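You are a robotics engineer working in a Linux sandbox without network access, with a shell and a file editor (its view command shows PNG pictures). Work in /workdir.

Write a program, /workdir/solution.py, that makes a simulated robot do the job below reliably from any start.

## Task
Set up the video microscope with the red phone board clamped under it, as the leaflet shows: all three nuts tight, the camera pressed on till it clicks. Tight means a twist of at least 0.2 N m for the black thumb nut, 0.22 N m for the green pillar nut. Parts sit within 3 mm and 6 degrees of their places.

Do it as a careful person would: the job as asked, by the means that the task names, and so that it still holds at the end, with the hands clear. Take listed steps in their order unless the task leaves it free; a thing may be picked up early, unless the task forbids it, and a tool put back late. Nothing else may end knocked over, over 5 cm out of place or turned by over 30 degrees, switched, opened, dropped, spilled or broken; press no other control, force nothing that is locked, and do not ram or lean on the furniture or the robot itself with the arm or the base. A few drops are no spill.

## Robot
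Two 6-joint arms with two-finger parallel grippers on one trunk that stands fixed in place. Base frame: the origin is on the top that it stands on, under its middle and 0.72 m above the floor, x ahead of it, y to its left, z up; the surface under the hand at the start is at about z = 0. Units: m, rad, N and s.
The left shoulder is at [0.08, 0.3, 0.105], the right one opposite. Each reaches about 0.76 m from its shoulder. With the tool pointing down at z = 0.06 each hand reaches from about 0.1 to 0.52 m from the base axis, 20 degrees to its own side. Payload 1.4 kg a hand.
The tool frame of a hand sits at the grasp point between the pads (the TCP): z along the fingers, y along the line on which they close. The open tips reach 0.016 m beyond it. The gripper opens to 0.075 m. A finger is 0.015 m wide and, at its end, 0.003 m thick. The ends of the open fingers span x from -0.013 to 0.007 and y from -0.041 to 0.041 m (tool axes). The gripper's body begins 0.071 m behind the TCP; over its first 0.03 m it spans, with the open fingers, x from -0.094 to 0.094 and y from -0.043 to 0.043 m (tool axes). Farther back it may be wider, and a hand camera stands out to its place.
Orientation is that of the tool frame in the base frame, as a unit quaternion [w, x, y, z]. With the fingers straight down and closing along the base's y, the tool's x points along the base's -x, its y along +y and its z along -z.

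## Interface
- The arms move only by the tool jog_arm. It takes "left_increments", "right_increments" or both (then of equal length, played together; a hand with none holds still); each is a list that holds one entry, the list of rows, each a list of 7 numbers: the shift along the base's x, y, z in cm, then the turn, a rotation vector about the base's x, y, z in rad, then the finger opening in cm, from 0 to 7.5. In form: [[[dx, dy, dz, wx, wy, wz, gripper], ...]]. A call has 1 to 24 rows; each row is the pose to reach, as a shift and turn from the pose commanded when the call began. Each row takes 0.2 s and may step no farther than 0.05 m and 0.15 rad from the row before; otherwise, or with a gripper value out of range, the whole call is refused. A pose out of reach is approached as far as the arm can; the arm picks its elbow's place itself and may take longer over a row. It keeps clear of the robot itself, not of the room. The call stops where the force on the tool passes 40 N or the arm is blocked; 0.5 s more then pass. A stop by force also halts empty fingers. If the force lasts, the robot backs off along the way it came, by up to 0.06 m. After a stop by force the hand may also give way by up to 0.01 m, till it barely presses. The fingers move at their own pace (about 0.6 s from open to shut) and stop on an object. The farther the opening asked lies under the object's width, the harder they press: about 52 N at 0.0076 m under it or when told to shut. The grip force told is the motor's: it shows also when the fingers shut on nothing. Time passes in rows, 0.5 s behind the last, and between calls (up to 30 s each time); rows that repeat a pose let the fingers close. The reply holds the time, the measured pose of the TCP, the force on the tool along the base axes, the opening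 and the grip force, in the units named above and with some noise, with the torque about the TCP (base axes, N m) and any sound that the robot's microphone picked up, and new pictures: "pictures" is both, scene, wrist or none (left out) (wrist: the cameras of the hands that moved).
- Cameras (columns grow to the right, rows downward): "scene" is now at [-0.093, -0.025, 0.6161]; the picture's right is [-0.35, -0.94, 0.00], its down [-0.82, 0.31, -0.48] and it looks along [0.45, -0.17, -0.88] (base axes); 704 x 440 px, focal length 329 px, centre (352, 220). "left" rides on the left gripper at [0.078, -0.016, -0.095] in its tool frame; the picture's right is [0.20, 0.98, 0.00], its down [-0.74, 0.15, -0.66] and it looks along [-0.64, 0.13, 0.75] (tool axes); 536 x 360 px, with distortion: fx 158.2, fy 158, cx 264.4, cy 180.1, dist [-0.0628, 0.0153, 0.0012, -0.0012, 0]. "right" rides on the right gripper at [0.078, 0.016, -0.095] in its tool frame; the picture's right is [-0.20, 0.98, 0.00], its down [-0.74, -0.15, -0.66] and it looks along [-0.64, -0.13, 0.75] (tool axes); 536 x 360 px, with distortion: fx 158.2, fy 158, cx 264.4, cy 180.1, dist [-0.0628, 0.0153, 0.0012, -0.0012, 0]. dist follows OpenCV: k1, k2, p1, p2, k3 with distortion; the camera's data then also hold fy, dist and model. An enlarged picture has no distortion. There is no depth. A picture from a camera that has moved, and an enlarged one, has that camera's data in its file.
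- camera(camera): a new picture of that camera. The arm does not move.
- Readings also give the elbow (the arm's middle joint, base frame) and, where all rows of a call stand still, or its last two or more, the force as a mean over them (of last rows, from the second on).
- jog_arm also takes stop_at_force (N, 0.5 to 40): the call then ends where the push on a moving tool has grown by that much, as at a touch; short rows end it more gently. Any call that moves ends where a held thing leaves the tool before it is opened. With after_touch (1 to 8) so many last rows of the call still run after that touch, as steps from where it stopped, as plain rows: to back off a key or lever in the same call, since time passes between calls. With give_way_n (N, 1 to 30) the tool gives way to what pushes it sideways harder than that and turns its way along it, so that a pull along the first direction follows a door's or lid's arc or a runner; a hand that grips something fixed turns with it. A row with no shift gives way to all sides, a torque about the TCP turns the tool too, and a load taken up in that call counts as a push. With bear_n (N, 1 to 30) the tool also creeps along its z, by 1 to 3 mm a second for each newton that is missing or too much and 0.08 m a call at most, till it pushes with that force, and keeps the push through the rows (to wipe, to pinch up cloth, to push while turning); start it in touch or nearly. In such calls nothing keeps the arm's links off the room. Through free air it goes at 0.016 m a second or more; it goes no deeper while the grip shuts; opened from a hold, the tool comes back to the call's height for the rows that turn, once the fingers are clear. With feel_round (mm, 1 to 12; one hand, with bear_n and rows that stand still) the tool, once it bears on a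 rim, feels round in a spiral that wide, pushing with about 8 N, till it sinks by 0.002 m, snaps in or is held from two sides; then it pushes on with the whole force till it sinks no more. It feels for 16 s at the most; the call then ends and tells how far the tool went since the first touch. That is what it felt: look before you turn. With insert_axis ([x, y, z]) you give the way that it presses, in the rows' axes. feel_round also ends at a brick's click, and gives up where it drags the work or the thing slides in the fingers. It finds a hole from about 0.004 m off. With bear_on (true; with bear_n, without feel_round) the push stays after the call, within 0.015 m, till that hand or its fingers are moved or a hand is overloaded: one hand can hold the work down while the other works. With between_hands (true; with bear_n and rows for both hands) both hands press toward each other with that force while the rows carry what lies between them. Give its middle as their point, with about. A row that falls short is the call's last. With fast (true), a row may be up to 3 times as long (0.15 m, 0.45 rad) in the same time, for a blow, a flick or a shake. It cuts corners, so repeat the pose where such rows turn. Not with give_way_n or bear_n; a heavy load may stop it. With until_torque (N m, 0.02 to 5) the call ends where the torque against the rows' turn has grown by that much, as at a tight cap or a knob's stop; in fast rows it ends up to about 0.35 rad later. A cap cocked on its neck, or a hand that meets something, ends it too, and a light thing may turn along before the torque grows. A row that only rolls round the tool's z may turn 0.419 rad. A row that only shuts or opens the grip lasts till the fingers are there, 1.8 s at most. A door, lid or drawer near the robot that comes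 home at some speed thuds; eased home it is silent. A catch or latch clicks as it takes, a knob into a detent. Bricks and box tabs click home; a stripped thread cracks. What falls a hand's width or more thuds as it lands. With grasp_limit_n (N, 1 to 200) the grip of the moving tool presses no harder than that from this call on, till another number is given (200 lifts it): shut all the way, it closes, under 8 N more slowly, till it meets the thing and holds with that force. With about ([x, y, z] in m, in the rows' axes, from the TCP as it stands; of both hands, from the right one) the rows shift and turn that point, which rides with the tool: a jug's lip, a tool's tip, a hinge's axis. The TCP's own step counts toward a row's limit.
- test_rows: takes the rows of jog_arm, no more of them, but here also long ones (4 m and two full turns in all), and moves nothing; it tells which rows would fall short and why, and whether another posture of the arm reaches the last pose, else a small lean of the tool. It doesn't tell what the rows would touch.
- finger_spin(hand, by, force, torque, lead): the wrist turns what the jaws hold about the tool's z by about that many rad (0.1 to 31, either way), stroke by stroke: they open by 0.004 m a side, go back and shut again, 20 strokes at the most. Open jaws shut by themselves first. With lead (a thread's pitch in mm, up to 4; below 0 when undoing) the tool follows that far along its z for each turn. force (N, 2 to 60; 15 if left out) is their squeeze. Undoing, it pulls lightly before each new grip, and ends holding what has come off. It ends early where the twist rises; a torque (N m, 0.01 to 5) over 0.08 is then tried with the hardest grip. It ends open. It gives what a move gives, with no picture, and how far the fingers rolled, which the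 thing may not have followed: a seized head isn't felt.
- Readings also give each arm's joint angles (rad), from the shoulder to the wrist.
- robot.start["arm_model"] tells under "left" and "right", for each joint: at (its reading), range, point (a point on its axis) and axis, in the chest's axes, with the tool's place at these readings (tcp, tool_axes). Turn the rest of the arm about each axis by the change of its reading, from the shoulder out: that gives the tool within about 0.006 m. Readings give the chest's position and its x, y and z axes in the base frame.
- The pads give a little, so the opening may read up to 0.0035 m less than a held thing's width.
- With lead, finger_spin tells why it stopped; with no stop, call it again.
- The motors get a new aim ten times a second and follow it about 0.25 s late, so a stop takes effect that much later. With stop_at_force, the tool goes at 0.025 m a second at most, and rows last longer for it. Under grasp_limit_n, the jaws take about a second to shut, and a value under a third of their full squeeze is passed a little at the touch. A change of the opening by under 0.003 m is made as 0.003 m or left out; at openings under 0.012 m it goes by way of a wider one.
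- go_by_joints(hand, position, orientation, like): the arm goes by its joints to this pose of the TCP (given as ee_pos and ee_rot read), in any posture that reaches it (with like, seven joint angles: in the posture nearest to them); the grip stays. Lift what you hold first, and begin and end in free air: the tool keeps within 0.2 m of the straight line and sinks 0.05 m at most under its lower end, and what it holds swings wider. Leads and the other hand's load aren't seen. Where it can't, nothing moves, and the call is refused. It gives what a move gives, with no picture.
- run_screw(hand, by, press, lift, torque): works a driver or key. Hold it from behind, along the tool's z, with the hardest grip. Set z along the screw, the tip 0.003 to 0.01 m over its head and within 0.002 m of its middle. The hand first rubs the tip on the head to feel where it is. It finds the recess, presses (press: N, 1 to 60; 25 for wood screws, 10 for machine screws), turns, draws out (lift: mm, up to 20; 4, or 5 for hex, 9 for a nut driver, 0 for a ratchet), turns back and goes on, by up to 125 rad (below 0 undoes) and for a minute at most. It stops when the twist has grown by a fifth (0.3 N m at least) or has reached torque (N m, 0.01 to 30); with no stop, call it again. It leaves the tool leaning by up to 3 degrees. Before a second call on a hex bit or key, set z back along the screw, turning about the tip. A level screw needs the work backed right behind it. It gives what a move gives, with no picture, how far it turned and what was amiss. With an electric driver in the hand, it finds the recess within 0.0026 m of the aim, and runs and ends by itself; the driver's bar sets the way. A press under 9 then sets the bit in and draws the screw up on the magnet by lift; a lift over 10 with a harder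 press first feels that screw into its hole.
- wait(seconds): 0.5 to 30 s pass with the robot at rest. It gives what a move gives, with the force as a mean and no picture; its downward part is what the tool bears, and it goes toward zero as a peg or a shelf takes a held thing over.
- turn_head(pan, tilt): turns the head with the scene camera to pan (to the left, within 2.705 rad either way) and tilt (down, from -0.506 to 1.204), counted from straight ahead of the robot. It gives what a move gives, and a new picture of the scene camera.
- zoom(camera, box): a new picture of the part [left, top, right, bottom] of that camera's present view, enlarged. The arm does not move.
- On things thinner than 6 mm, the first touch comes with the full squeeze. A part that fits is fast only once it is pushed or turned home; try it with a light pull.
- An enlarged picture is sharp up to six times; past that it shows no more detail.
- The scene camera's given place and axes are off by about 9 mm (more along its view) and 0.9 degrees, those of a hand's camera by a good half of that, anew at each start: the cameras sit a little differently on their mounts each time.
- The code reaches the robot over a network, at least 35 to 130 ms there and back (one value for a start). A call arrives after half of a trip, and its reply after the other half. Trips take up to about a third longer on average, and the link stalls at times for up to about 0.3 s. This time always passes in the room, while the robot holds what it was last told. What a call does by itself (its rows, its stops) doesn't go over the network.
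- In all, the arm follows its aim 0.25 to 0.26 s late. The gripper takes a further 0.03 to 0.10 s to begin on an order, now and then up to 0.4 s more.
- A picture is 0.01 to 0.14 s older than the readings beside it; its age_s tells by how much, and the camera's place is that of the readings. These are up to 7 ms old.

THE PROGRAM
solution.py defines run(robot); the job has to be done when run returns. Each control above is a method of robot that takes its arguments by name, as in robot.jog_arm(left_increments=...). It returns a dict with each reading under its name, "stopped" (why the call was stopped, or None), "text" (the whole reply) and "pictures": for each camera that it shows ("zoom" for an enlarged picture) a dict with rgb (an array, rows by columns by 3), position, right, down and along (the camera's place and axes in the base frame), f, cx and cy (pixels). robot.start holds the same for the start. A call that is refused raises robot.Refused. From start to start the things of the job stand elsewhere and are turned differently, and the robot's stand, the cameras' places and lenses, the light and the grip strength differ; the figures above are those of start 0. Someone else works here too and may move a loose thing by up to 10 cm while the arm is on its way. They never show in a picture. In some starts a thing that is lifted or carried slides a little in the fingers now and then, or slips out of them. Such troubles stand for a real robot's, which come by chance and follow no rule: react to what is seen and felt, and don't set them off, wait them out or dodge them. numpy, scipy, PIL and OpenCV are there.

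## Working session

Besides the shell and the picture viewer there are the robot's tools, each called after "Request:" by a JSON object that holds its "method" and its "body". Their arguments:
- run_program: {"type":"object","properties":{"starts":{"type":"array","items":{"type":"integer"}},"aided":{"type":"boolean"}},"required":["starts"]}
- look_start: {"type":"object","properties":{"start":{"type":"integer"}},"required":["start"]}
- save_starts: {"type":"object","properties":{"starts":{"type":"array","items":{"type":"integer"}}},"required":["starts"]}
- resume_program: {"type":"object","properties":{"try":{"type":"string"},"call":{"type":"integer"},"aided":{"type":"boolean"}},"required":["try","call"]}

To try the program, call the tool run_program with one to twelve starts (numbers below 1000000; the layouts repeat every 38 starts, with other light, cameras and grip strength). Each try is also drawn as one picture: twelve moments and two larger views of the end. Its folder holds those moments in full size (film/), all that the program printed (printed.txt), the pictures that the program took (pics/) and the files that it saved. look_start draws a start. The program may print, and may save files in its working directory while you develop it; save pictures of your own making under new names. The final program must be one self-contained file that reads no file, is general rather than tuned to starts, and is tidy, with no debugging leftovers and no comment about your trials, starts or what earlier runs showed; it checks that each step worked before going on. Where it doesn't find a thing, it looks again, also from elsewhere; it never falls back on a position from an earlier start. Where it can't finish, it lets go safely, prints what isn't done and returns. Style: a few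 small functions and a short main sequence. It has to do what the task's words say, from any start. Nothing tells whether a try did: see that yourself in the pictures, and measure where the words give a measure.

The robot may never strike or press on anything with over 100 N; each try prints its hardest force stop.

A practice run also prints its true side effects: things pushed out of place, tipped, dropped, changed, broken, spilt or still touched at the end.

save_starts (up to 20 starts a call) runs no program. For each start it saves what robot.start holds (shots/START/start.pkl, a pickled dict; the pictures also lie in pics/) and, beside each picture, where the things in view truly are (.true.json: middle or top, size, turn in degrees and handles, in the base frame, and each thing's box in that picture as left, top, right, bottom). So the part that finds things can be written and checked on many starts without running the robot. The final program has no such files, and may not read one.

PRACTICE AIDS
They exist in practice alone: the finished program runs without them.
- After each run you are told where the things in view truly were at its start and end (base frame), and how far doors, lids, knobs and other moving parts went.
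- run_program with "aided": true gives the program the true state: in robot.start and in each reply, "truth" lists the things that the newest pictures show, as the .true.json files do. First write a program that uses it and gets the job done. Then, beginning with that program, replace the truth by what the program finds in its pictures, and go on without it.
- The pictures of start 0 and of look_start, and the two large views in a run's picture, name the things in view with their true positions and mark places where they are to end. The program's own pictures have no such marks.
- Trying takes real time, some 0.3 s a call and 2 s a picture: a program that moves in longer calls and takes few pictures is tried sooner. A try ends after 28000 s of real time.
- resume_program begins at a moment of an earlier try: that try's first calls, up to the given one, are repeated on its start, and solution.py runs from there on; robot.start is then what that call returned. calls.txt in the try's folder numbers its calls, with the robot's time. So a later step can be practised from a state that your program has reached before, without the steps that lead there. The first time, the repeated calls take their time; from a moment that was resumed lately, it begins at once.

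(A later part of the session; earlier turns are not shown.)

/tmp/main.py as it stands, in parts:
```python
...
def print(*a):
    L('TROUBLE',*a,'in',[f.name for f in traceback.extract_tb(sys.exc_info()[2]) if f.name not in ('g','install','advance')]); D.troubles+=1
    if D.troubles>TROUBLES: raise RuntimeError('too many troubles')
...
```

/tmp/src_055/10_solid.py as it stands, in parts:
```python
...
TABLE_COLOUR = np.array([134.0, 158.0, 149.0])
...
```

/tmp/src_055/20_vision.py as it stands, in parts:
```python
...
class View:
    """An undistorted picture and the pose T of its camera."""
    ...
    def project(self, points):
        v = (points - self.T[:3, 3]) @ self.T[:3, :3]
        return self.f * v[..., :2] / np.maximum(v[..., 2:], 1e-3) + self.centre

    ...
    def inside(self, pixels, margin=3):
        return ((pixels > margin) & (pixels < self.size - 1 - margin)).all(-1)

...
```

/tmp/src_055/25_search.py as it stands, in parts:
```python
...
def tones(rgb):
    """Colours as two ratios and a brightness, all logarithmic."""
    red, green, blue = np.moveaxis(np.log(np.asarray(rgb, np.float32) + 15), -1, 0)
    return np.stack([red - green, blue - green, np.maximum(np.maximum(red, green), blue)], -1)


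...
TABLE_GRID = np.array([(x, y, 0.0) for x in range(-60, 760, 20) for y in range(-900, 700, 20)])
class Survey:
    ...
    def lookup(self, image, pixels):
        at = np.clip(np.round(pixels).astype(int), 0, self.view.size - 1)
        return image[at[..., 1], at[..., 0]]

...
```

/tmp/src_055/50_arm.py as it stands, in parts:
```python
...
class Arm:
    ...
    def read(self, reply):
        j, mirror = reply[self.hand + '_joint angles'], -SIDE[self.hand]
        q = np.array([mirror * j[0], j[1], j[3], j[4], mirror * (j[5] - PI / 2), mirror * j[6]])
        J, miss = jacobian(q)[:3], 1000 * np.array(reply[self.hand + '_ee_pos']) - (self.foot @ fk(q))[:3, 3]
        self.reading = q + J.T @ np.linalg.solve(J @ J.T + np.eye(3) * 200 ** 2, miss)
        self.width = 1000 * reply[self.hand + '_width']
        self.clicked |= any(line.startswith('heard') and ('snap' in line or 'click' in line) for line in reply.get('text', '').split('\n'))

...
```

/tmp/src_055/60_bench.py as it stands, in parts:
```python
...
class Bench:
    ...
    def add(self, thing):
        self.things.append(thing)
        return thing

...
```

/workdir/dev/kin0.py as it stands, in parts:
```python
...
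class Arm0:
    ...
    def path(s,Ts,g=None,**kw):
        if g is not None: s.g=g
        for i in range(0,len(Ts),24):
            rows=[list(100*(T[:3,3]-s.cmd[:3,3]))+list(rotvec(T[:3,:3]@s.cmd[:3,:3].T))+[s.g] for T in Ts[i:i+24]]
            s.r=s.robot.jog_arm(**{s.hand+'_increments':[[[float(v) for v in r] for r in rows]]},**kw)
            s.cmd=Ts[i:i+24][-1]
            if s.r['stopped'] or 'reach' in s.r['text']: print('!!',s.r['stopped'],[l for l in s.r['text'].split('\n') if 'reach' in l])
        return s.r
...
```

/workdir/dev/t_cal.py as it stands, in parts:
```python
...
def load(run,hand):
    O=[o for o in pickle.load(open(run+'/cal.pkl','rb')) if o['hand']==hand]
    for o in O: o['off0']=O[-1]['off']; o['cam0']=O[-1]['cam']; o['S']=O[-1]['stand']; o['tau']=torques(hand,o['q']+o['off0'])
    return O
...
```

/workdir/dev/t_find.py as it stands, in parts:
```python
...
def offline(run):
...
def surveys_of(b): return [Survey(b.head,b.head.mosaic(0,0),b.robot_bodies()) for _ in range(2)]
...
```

```bash
cd /workdir && cat runs/055_start44/dbg.txt | cut -c1-300 | head -60; cat dev/t_find.py
```

```text
[0 0s] WALL 23:28:05
[26 16s]   find merit 0.68 [279. -86.   6.]
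[26 16s]   find merit 0.63 [280. -87.   5.]
[26 16s] see#1 s stand: ok sc 0.91 n 733 moved (-0.7 -4.4 -1.5 | 0.0 -0.0 -0.0) sd (8.3 8.2 1.9 | 0.3 0.3 0.3) px/mm 1.7
[26 16s]   find merit 0.53 [ 452. -112.    0.]
[26 16s]   find merit 0.50 [ 452. -112.   -0.]
[26 16s] see#2 s teal cradle: ok sc 0.98 n 136 moved (0.2 0.2 0.1 | 0.1 -0.0 -0.0) sd (0.7 0.3 0.9 | 0.2 0.2 0.3) px/mm 1.3
[26 16s]   find merit 0.59 [396. 104.  11.]
[26 16s]   find merit 0.04 [ 798. -149.    6.]
[26 16s] see#3 s red phone board: ok sc 0.81 n 236 moved (-0.0 0.1 1.5 | 0.1 -0.1 0.2) sd (0.7 0.3 0.8 | 0.2 0.2 0.3) px/mm 1.5
[26 16s]   find merit 0.03 [337. 724.  -2.]
[26 16s]   find merit 0.02 [ 829. -723.   -2.]
[26 16s]   find merit 0.23 [380. 647.  -1.]
[26 16s]   find merit 0.07 [ 599. -362.    1.]
[26 16s]   find merit 0.23 [380. 647.  -1.]
[26 16s]   find merit 0.07 [ 599. -362.    1.]
[26 16s]   find merit 0.03 [ 324. -265.   -0.]
[26 16s]   find merit 0.03 [ 323. -264.   -0.]
[26 16s]   find merit 0.50 [420. 245.  -1.]
[26 16s]   find merit 0.00 None
[26 16s] see#4 s orange spacer: ok sc 0.96 n 81 moved (0.4 0.3 -0.3 | -0.1 0.0 0.1) sd (0.7 0.4 0.7 | 0.2 0.2 0.5) px/mm 1.6
[26 16s]   find merit 0.04 [472. 497.  -0.]
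[26 16s]   find merit 0.03 [ 538. -530.   -1.]
[26 16s]   find merit 0.46 [ 360. -238.    1.]
[26 16s]   find merit 0.03 [ 838. -152.   -1.]
[26 16s] see#5 s ring lamp: ok sc 1.00 n 436 moved (0.0 0.1 -0.2 | -0.0 -0.0 -0.0) sd (0.5 0.4 0.6 | 0.2 0.2 0.3) px/mm 1.4
[26 16s]   find merit 0.31 [ 320. -306.   -1.]
[26 16s]   find merit 0.02 [28. 19.  1.]
[26 16s]   find merit 0.51 [518.  64.   3.]
[26 16s]   find merit 0.38 [518.  64.   3.]
[26 16s] see#6 s monitor: ok sc 0.90 n 348 moved (0.3 -0.0 -0.2 | -0.0 -0.3 0.0) sd (0.7 0.2 0.6 | 0.2 0.2 0.3) px/mm 1.4
[26 16s]   find merit 0.07 [ 657. -415.   -6.]
[26 16s]   find merit 0.02 [ 791. -693.   -1.]
[26 16s]   find merit 0.10 [-15.  27.   0.]
[26 16s]   find merit 0.05 [ 724. -641.   -0.]
[26 16s]   find merit 0.46 [425. -17.  -2.]
[26 16s]   find merit 0.12 [ 357. -347.    2.]
[26 16s] see#7 s washer: ok sc 0.95 n 75 moved (0.1 -0.0 -0.2 | -0.1 -0.0 -1.7) sd (0.5 0.2 0.6 | 0.2 0.2 3.9) px/mm 1.4
[26 16s]   find merit 0.47 [290. 195.  -1.]
[26 16s]   find merit 0.04 [ 800. -691.    1.]
[26 16s] see#8 s left thumb nut: ok sc 0.95 n 65 moved (0.1 0.1 -0.1 | -0.1 0.0 3.4) sd (0.4 0.3 0.6 | 0.2 0.2 4.9) px/mm 1.7
[26 16s]   find merit 0.11 [ 346. -326.    2.]
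[26 16s]   find merit 0.03 [ 803. -693.   -1.]
[26 16s] MISSING ['left gold clamp', 'right gold clamp', 'right thumb nut', 'long spacer', 'focus arm', 'monitor bracket', 'green nut', 'zoom lens', 'blue camera']
[27 16s] see#9 s stand: ok sc 0.93 n 735 moved (0.2 -0.0 -0.3 | 0.1 -0.1 0.0) sd (0.4 0.2 0.5 | 0.2 0.2 0.2) px/mm 1.6
[28 16s] see#10 l fingers: ok sc 0.91 n 345 moved (0.7 1.1 1.6 | -0.4 0.2 -0.5) sd (4.5 4.6 4.5 | 0.4 0.4 0.4) px/mm 2.6
[28 16s] FAILED Traceback (most recent call last):
  File "solution.py", line 2809, in run
    prepare(bench); L('STAND',stand.T[:2,3].round(),round(math.degrees(yaw_of(stand.T))))
    ~~~~~~~^^^^^^^
  File "solution.py", line 2468, in prepare
    calibrate(bench)
    ~~~~~~~~~^^^^^^^
  File "solution.py", line 1961, in calibrate
    bench.travel(arm, visited[-1])
    ~~~~~~~~~~~~^^^^^^^^^^^^^^^^^^
  File "solution.py", line 1322, in travel
    self.swing(arm, q)
    ~~~~~~~~~~^^^^^^^^
  File "solution.py", line 1331, in swing
# offline survey on saved views: t_find.py runs/X ...
exec(open('/workdir/dev/lib.py').read())
os.chdir('/tmp'); exec(open('/workdir/dev/exp/dbg.py').read()); os.chdir('/workdir'); D.pics=False
import resource
class Rob: pass
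def offline(run):
    o=pickle.load(open(run+'/views.pkl','rb')); truth=sum((v['truth'] for v in o),[]); o=[v for v in o if v.get('cam','scene')=='scene'][:2]
    r=Rob(); r.start=pickle.load(open('/workdir/shots/0/start.pkl','rb')); b=Bench(r); add_kit(b); parts=b.parts; views=iter(o)
    for a,q in zip(b.arms,o[0]['q']): a.reading=a.aim=q
    def mosaic(pan,pts,*a):
        v=next(views); T=v['T']
        V=View(dict(rgb=cv2.imdecode(v['rgb'],1)[:,:,::-1].copy(),f=v['f'],cx=v['centre'][0]+.5,cy=v['centre'][1]+.5,position=T[:3,3]/1000,right=T[:3,0],down=T[:3,1],along=T[:3,2])); b.head.recall(V); return V
    b.head.mosaic=mosaic
    return b,parts,[truth_pose(t) for t in truth if t['name'] in TRUTH]
def surveys_of(b): return [Survey(b.head,b.head.mosaic(0,0),b.robot_bodies()) for _ in range(2)]
if __name__=='__main__':
  _sight=sight
  for run in sys.argv[1:]:
    b,parts,truth=offline(run); out=[]; t0=time.time(); M={}
    def sight(bench,thing,survey):
        r=_sight(bench,thing,survey); M.setdefault(thing,[]).append(r); return r
    survey_table(b); S=b.surveys
    for p in [b.stand]+parts:
        c=[T for n,T in truth if n==key_of(p)]; flag=''; m=max(M[p],key=lambda r:r[0])
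        if not p.found: flag='!MISSED'+(f'({min(norm(T[:3,3]-m[1].T[:3,3]) for T in c):.0f},sc{m[1].score:.2f})' if c and m[1] else '')
        elif c:
            T=min(c,key=lambda T:norm(T[:3,3]-p.T[:3,3])); s=2*PI/p.symmetry; e=norm(T[:3,3]-p.T[:3,3]); y=math.degrees((yaw_of(p.T)-yaw_of(T)+s/2)%s-s/2)
            if e>28 or (abs(y)>5 and p.symmetry<9): flag=f'!BAD({e:.0f},{y:.0f})'
        elif p is not b.stand: flag='?'
        if flag or m[0]<0.52 or os.environ.get('ALL'): out.append(f'{(key_of(p) or "stand")[:4]} {100*m[0]:.0f}'+flag)
    print(run[5:],f'{time.time()-t0:.0f}s',', '.join(out),flush=True)
    ims=[]
    for s in S:
        b.head.recall(s.view); im=overlay(s.view,b.scene()); im[s.robot]//=2; ims.append(cv2.resize(im,None,fx=.45,fy=.45,interpolation=cv2.INTER_AREA))
    cv2.imwrite(f'/tmp/survey_{run.split("start")[-1]}.png',np.hstack(ims)); del S,b
```

View /workdir/runs/055_start44/pics/007_scene.png

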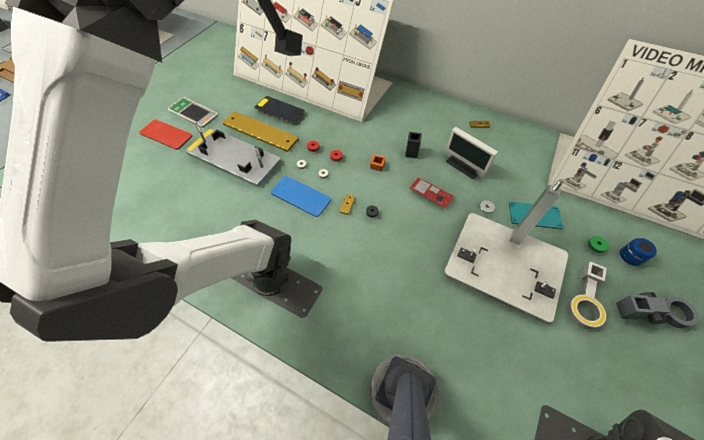

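```bash
cd /workdir && cat > /tmp/m44.py <<'E'
import sys
sys.argv=['x']
src=open('/workdir/dev/t_find.py').read().split("if __name__")[0]
exec(src)
b,parts,truth=offline('runs/055_start44')
S=surveys_of(b)
ims=[]
for s in S:
    v=s.view
    colours = s.lookup(v.rgb, v.project(TABLE_GRID[v.inside(v.project(TABLE_GRID))]))
    mat=TABLE_COLOUR
    for width in (0.09,0.06,0.04):
        alike = colours[np.hypot(*(tones(colours) - tones(mat))[:, :2].T) < width]
        mat = np.median(alike, axis=0) if len(alike) else mat
        print(width,len(alike),len(colours),mat,tones(mat)-tones(TABLE_COLOUR))
    a=v.rgb[:,:,::-1].copy(); m=s.rgb[:,:,::-1].copy(); m[s.mat]=(255,0,255)
    ims.append(np.vstack([cv2.resize(x,None,fx=.4,fy=.4,interpolation=cv2.INTER_AREA) for x in (a,m)]))
h=min(i.shape[0] for i in ims)
cv2.imwrite('/workdir/m.png',np.hstack([i[:h] for i in ims]))
print(TABLE_COLOUR)
E
OMP_NUM_THREADS=1 python3 /tmp/m44.py; grep -n "def mosaic" -A32 dev/src/*.py | cut -c1-220
```

```text
0.09 72 2168 [127.5 139.5 127.5] [ 0.07 -0.03 -0.11]
0.06 57 2168 [75. 85. 74.] [ 0.04 -0.06 -0.55]
0.04 61 2168 [ 94. 108.  93.] [ 0.03 -0.08 -0.34]
0.09 67 2502 [117. 134. 115.] [ 0.03 -0.08 -0.15]
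0.06 1036 2502 [116. 139. 116.] [-0.01 -0.11 -0.12]
0.04 1231 2502 [114. 136. 113.] [-0.01 -0.11 -0.14]
[134. 158. 149.]
dev/src/50_arm.py:260:    def mosaic(self, pan, points, times=3):
dev/src/50_arm.py-261-        """The whole view at that pan, pieced together from enlarged pictures where the points lie."""
dev/src/50_arm.py-262-        whole = self.turn(pan)
dev/src/50_arm.py-263-        rgb = cv2.resize(np.ascontiguousarray(whole['rgb']), None, fx=times, fy=times)
dev/src/50_arm.py-264-        whole = dict(whole, rgb=rgb, **{key: whole[key] * times for key in ('f', 'cx', 'cy')})
dev/src/50_arm.py-265-        pixels, tile = self.pixels(points), self.size / times
dev/src/50_arm.py-266-        for cell in np.unique(pixels[((pixels > 0) & (pixels < self.size)).all(1)] // tile, axis=0):
dev/src/50_arm.py-267-            part = self.enlarge(np.clip(cell * tile - 2, 0, self.size - tile - 4), tile + 4)
dev/src/50_arm.py-268-            k, (x, y), (width, height) = whole['f'] / part['f'], (cell * self.size).astype(int), self.size
dev/src/50_arm.py-269-            M = np.c_[np.eye(2) * k, [whole[c] - 0.5 - k * (part[c] - 0.5) - at for c, at in (('cx', x), ('cy', y))]]
dev/src/50_arm.py-270-            piece, plain = cv2.warpAffine(part['rgb'], M, (width, height), borderMode=cv2.BORDER_REPLICATE), rgb[y:y + height, x:x + width]
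dev/src/50_arm.py-271-            plain[:] = np.minimum(piece * (plain.mean((0, 1)) / piece.mean((0, 1))), 255)
dev/src/50_arm.py-272-        return View(whole, self.T)
dev/src/50_arm.py-273-
dev/src/50_arm.py-274-    def recall(self, view):
dev/src/50_arm.py-275-        """Takes the head to stand as it did for that view."""
dev/src/50_arm.py-276-        self.parent.local = view.told
dev/src/50_arm.py-277-        view.T = self.T
dev/src/50_arm.py-278-
dev/src/50_arm.py-279-    def face(self, points):
dev/src/50_arm.py-280-        """Turns to the points, unless they are well in view."""
dev/src/50_arm.py-281-        self.parent.local, point = self.told, points.mean(0)
dev/src/50_arm.py-282-        if np.abs(self.pixels(point[None])[0] / self.size - 0.5).max() > 0.33:
dev/src/50_arm.py-283-            way = point - self.T[:3, 3]
dev/src/50_arm.py-284-            self.turn(math.atan2(way[1], way[0]), float(np.clip(math.atan2(-way[2], norm(way[:2])), 0.6, 1.15)))
dev/src/50_arm.py-285-        return True
```

View /workdir/m.png

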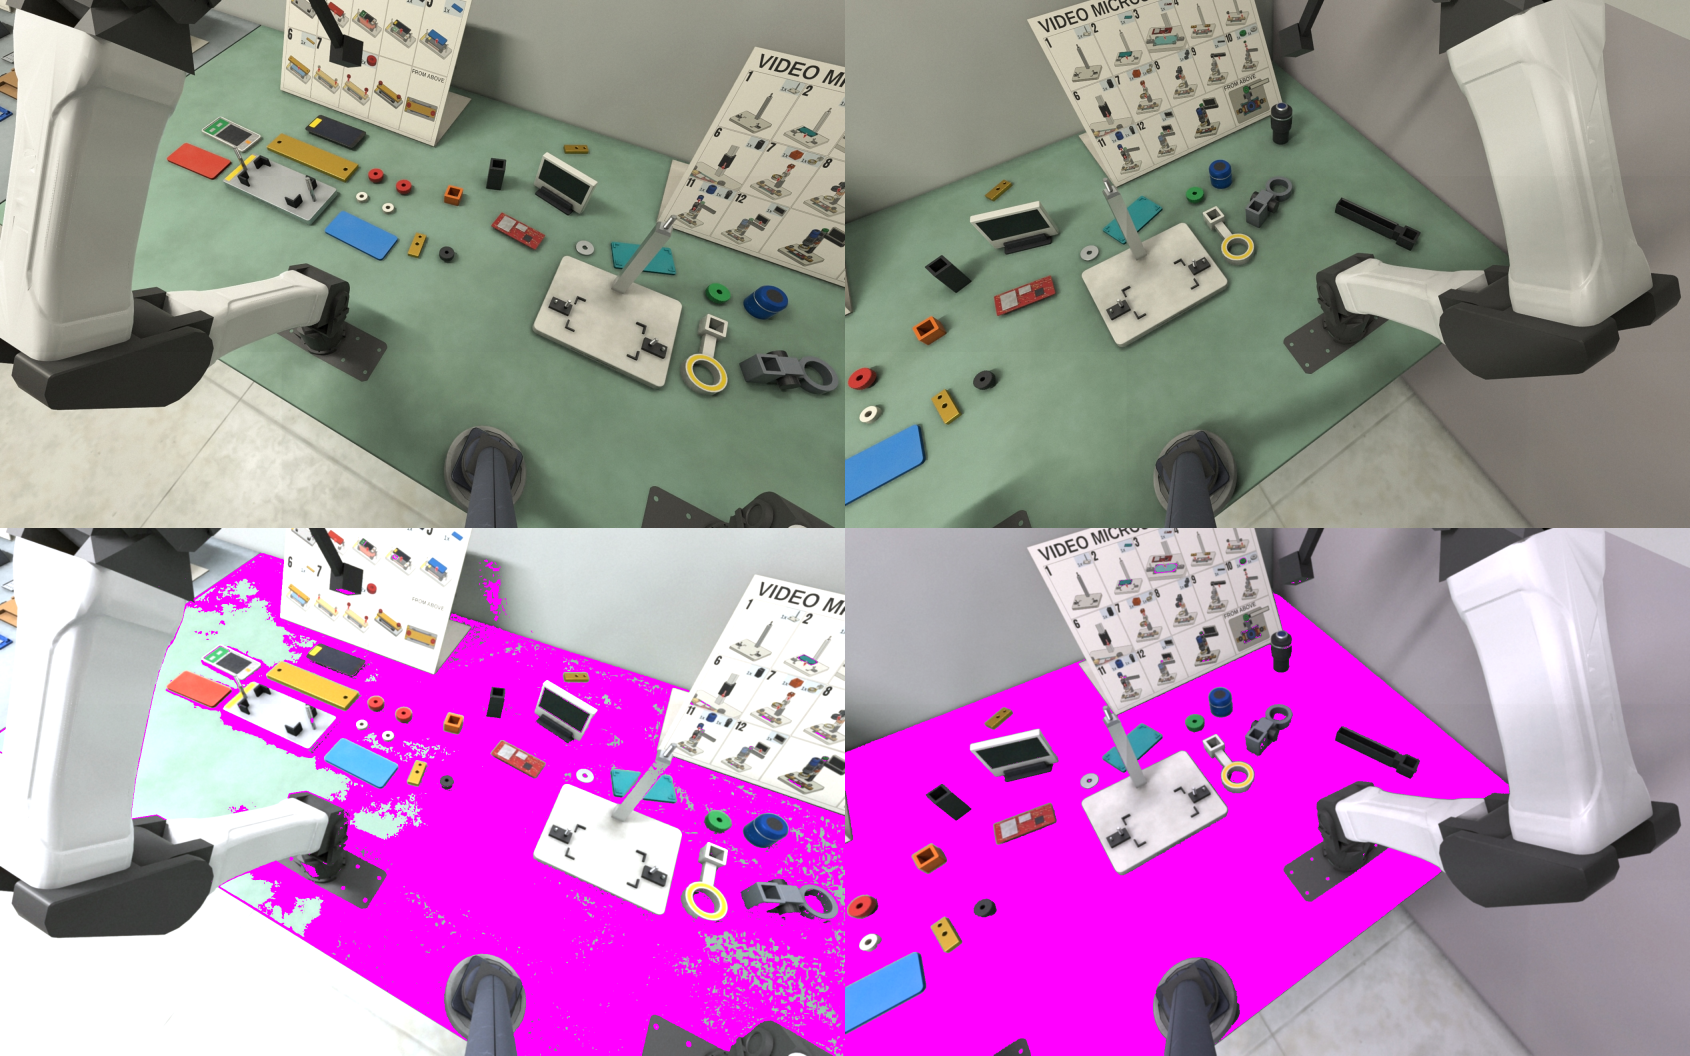

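```bash
cd /workdir && cat > /tmp/m45.py <<'E'
import sys,glob
sys.argv=['x']
src=open('/workdir/dev/t_find.py').read().split("if __name__")[0]
exec(src)
seen=set()
for run in sorted(glob.glob('runs/*_start*'),reverse=True):
    st=int(run.split('start')[-1])
    if st in seen or not os.path.exists(run+'/views.pkl'): continue
    try: o=pickle.load(open(run+'/views.pkl','rb'))
    except Exception: continue
    o=[v for v in o if v.get('cam','scene')=='scene'][:2]
    if len(o)<2: continue
    seen.add(st); out=[]
    for v in o:
        T=v['T']
        V=View(dict(rgb=cv2.imdecode(v['rgb'],1)[:,:,::-1].copy(),f=v['f'],cx=v['centre'][0]+.5,cy=v['centre'][1]+.5,position=T[:3,3]/1000,right=T[:3,0],down=T[:3,1],along=T[:3,2]))
        px=V.project(TABLE_GRID); px=px[V.inside(px)].astype(int)
        c=V.rgb[px[:,1],px[:,0]]; t=tones(c)[:,:2]-tones(TABLE_COLOUR)[:2]
        dens=(cdist(t,t)<0.04).sum(1)*np.exp(-0.5*(t**2).sum(1)/0.12**2)
        m=np.median(c[np.hypot(*(t-t[dens.argmax()]).T)<0.05],0)
        # white: the robot's arm
        im=cv2.resize(V.rgb,None,fx=.25,fy=.25,interpolation=cv2.INTER_AREA); tt=tones(im).reshape(-1,3)
        H,W=im.shape[:2]; reg=im[int(.15*H):int(.45*H), int(.05*W):int(.14*W)] if v is o[0] else im[int(.15*H):int(.45*H), int(.8*W):int(.89*W)]
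        w=np.median(reg.reshape(-1,3),0)
        out.append(f'mat {(tones(m)-tones(TABLE_COLOUR)).round(2)} n {(np.hypot(*(t-t[dens.argmax()]).T)<0.05).sum()} arm {tones(w).round(2)}')
    print(run[5:],' | '.join(out))
E
OMP_NUM_THREADS=1 python3 /tmp/m45.py | sed 's/  */ /g'
```

```text
055_start56 mat [-0. -0.08 -0.02] n 1296 arm [-0.01 -0.05 5.02] | mat [ 0. -0.07 0.01] n 1228 arm [ 0. -0.04 5.43]
055_start55 mat [ 0.03 -0.04 0.01] n 1273 arm [ 0.02 -0.01 5.09] | mat [ 0.03 -0.04 0.07] n 1286 arm [ 0.05 -0.01 5.5 ]
055_start54 mat [ 0.04 -0.07 -0.21] n 1385 arm [-0.02 -0.03 5.19] | mat [ 0.04 -0.07 -0.29] n 1211 arm [ 0.06 -0.03 5.13]
055_start53 mat [-0.08 -0.01 -0.13] n 1479 arm [-0.04 0.02 5.39] | mat [-0.09 -0.02 -0.16] n 1325 arm [-0.05 0.02 5.22]
055_start52 mat [ 0. -0.04 0.01] n 1280 arm [ 0. -0.01 5.11] | mat [-0.01 -0.05 -0.02] n 1254 arm [ 0.01 -0.01 5.42]
055_start51 mat [-0.01 -0.03 -0.06] n 1255 arm [-0.01 0.01 5.04] | mat [-0.02 -0.03 -0.1 ] n 1204 arm [0. 0.01 5.35]
055_start49 mat [-0.06 -0.03 -0.12] n 1316 arm [-0.05 0. 5.05] | mat [-0.06 -0.05 -0.15] n 1091 arm [-0.03 0.02 5.28]
055_start48 mat [-0.03 -0.01 -0.07] n 1401 arm [-0.06 0.05 5.27] | mat [-0.04 -0.01 -0.08] n 1408 arm [0. 0.05 5.11]
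055_start45 mat [ 0.04 -0.07 -0.03] n 1185 arm [ 0.03 -0.05 5.06] | mat [ 0.04 -0.07 -0.07] n 1299 arm [ 0.04 -0.03 5.43]
055_start44 mat [-0.01 -0.11 -0.08] n 1262 arm [ 0. -0.08 5. ] | mat [-0.02 -0.12 -0.14] n 1252 arm [ 0.01 -0.06 5.32]
055_start42 mat [-0.05 0.01 -0.01] n 1416 arm [-0.07 0.06 5.38] | mat [-0.06 0. -0.04] n 1396 arm [0. 0.06 5.21]
054_start96 mat [-0.02 -0.04 0.01] n 1361 arm [-0.04 0.03 5.38] | mat [-0.02 -0.03 -0.02] n 1392 arm [0.03 0.03 5.21]
054_start50 mat [-0.08 0.04 0.07] n 1420 arm [-0.13 0.08 5.39] | mat [-0.08 0.04 0.05] n 1250 arm [-0.07 0.07 5.3 ]
054_start47 mat [ 0.05 -0.06 0.02] n 1279 arm [ 0.05 -0.04 5.09] | mat [ 0.05 -0.06 -0.05] n 1210 arm [ 0.07 -0.03 5.51]
054_start46 mat [-0.06 -0.01 -0.1 ] n 1241 arm [-0.03 0.03 5.01] | mat [-0.05 -0. -0.16] n 1218 arm [-0.03 0.04 5.45]
054_start43 mat [-0.05 0.02 -0.1 ] n 1081 arm [-0.04 0.07 5.36] | mat [-0.06 0.01 -0.1 ] n 1160 arm [-0.01 0.05 5.34]
054_start41 mat [ 0.06 -0.14 -0.03] n 1306 arm [ 0.07 -0.1 5.09] | mat [ 0.05 -0.14 -0.09] n 1238 arm [ 0.07 -0.09 5.5 ]
054_start40 mat [-0. -0.09 -0.16] n 1342 arm [-0.02 -0.02 5.21] | mat [ 0. -0.09 -0.2 ] n 1272 arm [ 0.06 -0.02 5.06]
054_start39 mat [-0.08 -0.03 -0.03] n 1435 arm [-0.02 0. 5.57] | mat [-0.08 -0.05 -0.09] n 1370 arm [-0.05 0. 5.4 ]
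054_start38 mat [ 0.01 -0.06 0.04] n 1378 arm [-0.04 0.01 5.26] | mat [ 0.02 -0.07 0.03] n 1337 arm [0.04 0. 5.12]
054_start150 mat [ 0.01 -0.02 -0.15] n 1310 arm [0.02 0.03 5.56] | mat [ 0.02 -0.01 -0.23] n 1362 arm [0.04 0.04 5.37]
053_start74 mat [ 0.05 -0.11 0.06] n 1318 arm [ 0.01 -0.03 5.35] | mat [ 0.05 -0.12 0. ] n 1402 arm [ 0.05 -0.07 5.44]
053_start68 mat [ 0.06 -0.08 0.05] n 1247 arm [ 0.05 -0.05 5.11] | mat [ 0.06 -0.08 0.03] n 1372 arm [ 0.05 -0.04 5.38]
053_start67 mat [-0.05 -0.02 -0.01] n 1474 arm [-0.08 0.05 5.27] | mat [-0.05 -0.02 -0.05] n 1400 arm [-0.02 0.04 5.15]
053_start66 mat [ 0.01 -0.08 0.03] n 1343 arm [ 0.02 -0.03 5.4 ] | mat [ 0.01 -0.09 -0.01] n 1391 arm [ 0.02 -0.04 5.35]
053_start62 mat [-0.05 -0. 0.04] n 1301 arm [-0.04 0.05 5.48] | mat [-0.05 -0.01 0.01] n 1348 arm [-0.02 0.05 5.18]
053_start60 mat [-0.06 -0.02 -0.01] n 1299 arm [-0.06 0.01 5.05] | mat [-0.07 -0.03 -0.05] n 1392 arm [-0.04 0.01 5.35]
053_start59 mat [ 0.01 -0.05 -0.17] n 1393 arm [-0.02 0.02 5.19] | mat [ 0. -0.05 -0.04] n 1387 arm [0.05 0.01 5.27]
053_start58 mat [-0.04 -0.08 0.06] n 1250 arm [-0.02 -0.01 5.51] | mat [-0.04 -0.08 0.03] n 1268 arm [-0.03 -0.02 5.23]
053_start112 mat [-0.03 -0.06 0.03] n 1281 arm [-0.02 -0. 5.59] | mat [-0.04 -0.06 0.01] n 1353 arm [-0.03 -0.01 5.41]
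053_start106 mat [-0.03 -0.03 0.07] n 1466 arm [-0.02 0.02 5.36] | mat [-0.04 -0.04 0.03] n 1551 arm [0.01 0.03 5.21]
052_start37 mat [-0.01 -0.06 -0.08] n 1368 arm [-0.05 -0.02 5.28] | mat [-0.02 -0.06 -0.11] n 1182 arm [0.04 0. 5.15]
052_start36 mat [ 0.07 -0.09 0.01] n 1259 arm [ 0.04 -0.04 5.58] | mat [ 0.06 -0.11 -0.03] n 1351 arm [ 0.09 -0.06 5.5 ]
052_start35 mat [ 0.01 -0.03 0.01] n 1493 arm [0.01 0.03 5.21] | mat [ 0.01 -0.04 -0.01] n 1436 arm [0.06 0.02 5.12]
052_start34 mat [-0.01 -0.08 0.11] n 1443 arm [-0.05 -0.04 5.28] | mat [-0.01 -0.08 0.08] n 1284 arm [ 0.03 -0.03 5.27]
052_start33 mat [-0.04 0.02 -0.05] n 1408 arm [-0.02 0.04 5.46] | mat [-0.04 0.02 -0.02] n 1357 arm [-0.02 0.05 5.41]
052_start32 mat [ 0.03 -0.1 -0.01] n 1301 arm [ 0.02 -0.04 5.58] | mat [ 0.03 -0.11 -0.06] n 1326 arm [ 0.04 -0.06 5.41]
052_start31 mat [-0.04 -0.04 -0.15] n 1322 arm [-0.01 0.02 5.32] | mat [-0.04 -0.03 -0.2 ] n 1139 arm [0. 0.02 5.18]
052_start30 mat [-0. -0.05 0.17] n 1265 arm [-0.01 -0.03 5.14] | mat [-0. -0.06 0.11] n 1395 arm [ 0. -0.01 5.59]
052_start29 mat [-0.03 -0.02 -0.08] n 1407 arm [-0.06 0.04 5.32] | mat [-0.03 -0.02 -0.09] n 1362 arm [0.01 0.04 5.08]
051_start7 mat [-0.03 -0.04 -0.01] n 1282 arm [-0.01 0. 5.48] | mat [-0.04 -0.04 -0.06] n 1444 arm [-0.01 0. 5.38]
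051_start4 mat [-0.05 -0.03 0.03] n 1276 arm [-0.02 0.01 5.16] | mat [-0.05 -0.04 -0.03] n 1276 arm [-0.02 0.01 5.42]
051_start26 mat [ 0. -0.08 -0.14] n 1242 arm [ 0.02 -0.01 5.54] | mat [ 0. -0.07 -0.21] n 1231 arm [ 0.03 -0.02 5.27]
051_start25 mat [-0.03 -0.02 0.08] n 1259 arm [-0.06 0.02 5.46] | mat [-0.03 -0.02 0.09] n 1201 arm [0. 0.02 5.16]
051_start23 mat [ 0.01 -0.09 0.1 ] n 1320 arm [ 0.01 -0.02 5.58] | mat [ 0.01 -0.1 0.08] n 1394 arm [ 0. -0.05 5.43]
051_start11 mat [-0.06 -0.04 -0.07] n 1415 arm [-0.04 -0.02 5.38] | mat [-0.05 -0.05 -0.13] n 1285 arm [-0.02 -0. 5.35]
051_start10 mat [-0.04 -0.04 0.11] n 1208 arm [-0.05 -0.02 5.15] | mat [-0.05 -0.05 0.13] n 1196 arm [-0.03 -0. 5.56]
051_start1 mat [-0.03 -0.02 -0.12] n 1383 arm [-0.03 0.01 4.94] | mat [-0.02 -0.02 -0.06] n 1417 arm [-0. 0.02 5.57]
049_start28 mat [-0.01 -0.09 0.04] n 1383 arm [ 0.01 -0.03 5.53] | mat [-0.02 -0.1 -0.01] n 1412 arm [ 0.03 -0.03 5.25]
049_start27 mat [-0.02 -0.08 -0.05] n 1296 arm [-0.03 -0.02 5.21] | mat [-0.01 -0.09 -0.12] n 1326 arm [ 0.03 -0.02 5.12]
049_start24 mat [ 0.03 -0.08 -0.14] n 1392 arm [ 0. -0.03 5.25] | mat [ 0.02 -0.09 -0.17] n 1355 arm [ 0.07 -0.02 5.06]
049_start22 mat [ 0. -0.06 -0.04] n 1301 arm [-0.03 0. 5.33] | mat [-0.01 -0.06 -0.07] n 1361 arm [ 0.04 -0.01 5.16]
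049_start21 mat [ 0. -0.06 0.01] n 1338 arm [ 0.02 -0.01 5.56] | mat [ 0. -0.05 -0.04] n 1429 arm [ 0.02 -0.02 5.38]
049_start20 mat [-0.02 -0.03 0.03] n 1405 arm [-0.06 0.04 5.27] | mat [-0.01 -0.03 -0.01] n 1395 arm [0.01 0.03 5.15]
048_start6 mat [-0.03 -0.03 0.05] n 1388 arm [-0. 0.01 5.48] | mat [-0.02 -0.03 0.06] n 1341 arm [-0.02 0.01 5.29]
048_start5 mat [-0.03 -0.09 -0.04] n 967 arm [-0.01 -0.03 5.49] | mat [-0.03 -0.09 -0.1 ] n 1060 arm [-0.02 -0.04 5.3 ]
048_start14 mat [-0.02 -0.04 0.03] n 1375 arm [-0.05 0.02 5.2 ] | mat [-0.03 -0.05 -0.01] n 1298 arm [0.01 0.01 5.19]
046_start19 mat [-0.04 -0.03 -0.15] n 1320 arm [-0.01 0.02 5.14] | mat [-0.03 -0.04 -0.22] n 882 arm [-0.01 0.02 5.26]
045_start18 mat [-0.06 -0. -0.07] n 1384 arm [-0.04 0.05 5.39] | mat [-0.06 -0.01 -0.1 ] n 1388 arm [-0.04 0.04 5.35]
045_start17 mat [ 0.02 -0.06 -0.18] n 1332 arm [ 0.03 -0.03 5.35] | mat [ 0.01 -0.07 -0.04] n 1309 arm [ 0.03 -0.04 5.38]
045_start13 mat [-0. -0.04 -0.12] n 1263 arm [ 0.01 -0.01 5.01] | mat [-0.01 -0.04 -0.17] n 1182 arm [0.01 0. 5.35]
043_start8 mat [-0.03 -0.01 -0.23] n 1192 arm [-0.02 0.02 4.88] | mat [-0.03 -0.02 -0.28] n 1123 arm [-0.02 0.02 5.26]
043_start16 mat [-0.02 -0.09 -0.09] n 1413 arm [ 0. -0.04 5.38] | mat [-0.01 -0.09 -0.16] n 1115 arm [ 0. -0.04 5.21]
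041_start9 mat [-0.01 -0.03 -0.04] n 1436 arm [-0.03 0.03 5.28] | mat [-0.01 -0.04 -0.08] n 1383 arm [0.04 0.02 5.14]
041_start15 mat [ 0.05 -0.08 0.15] n 1310 arm [ 0.04 -0.03 5.41] | mat [ 0.05 -0.08 0.15] n 1149 arm [ 0.05 -0.04 5.25]
041_start0 mat [-0.03 -0.01 0.11] n 1322 arm [-0.03 0.02 5.21] | mat [-0.04 -0.02 0.08] n 1327 arm [-0.04 0.05 5.42]
040_start3 mat [-0.03 -0.04 -0.1 ] n 1300 arm [-0.07 -0.03 5.35] | mat [-0.03 -0.05 -0.15] n 1310 arm [-0.01 -0.01 5.18]
040_start2 mat [-0.01 -0.04 -0.14] n 1360 arm [-0.02 0.02 5.24] | mat [-0.01 -0.05 -0.17] n 1306 arm [0.03 0.01 5.04]
040_start12 mat [-0.01 -0.02 0.09] n 1363 arm [0. 0.01 5.09] | mat [-0.01 -0.02 0.06] n 1124 arm [0. 0.01 5.5 ]
```

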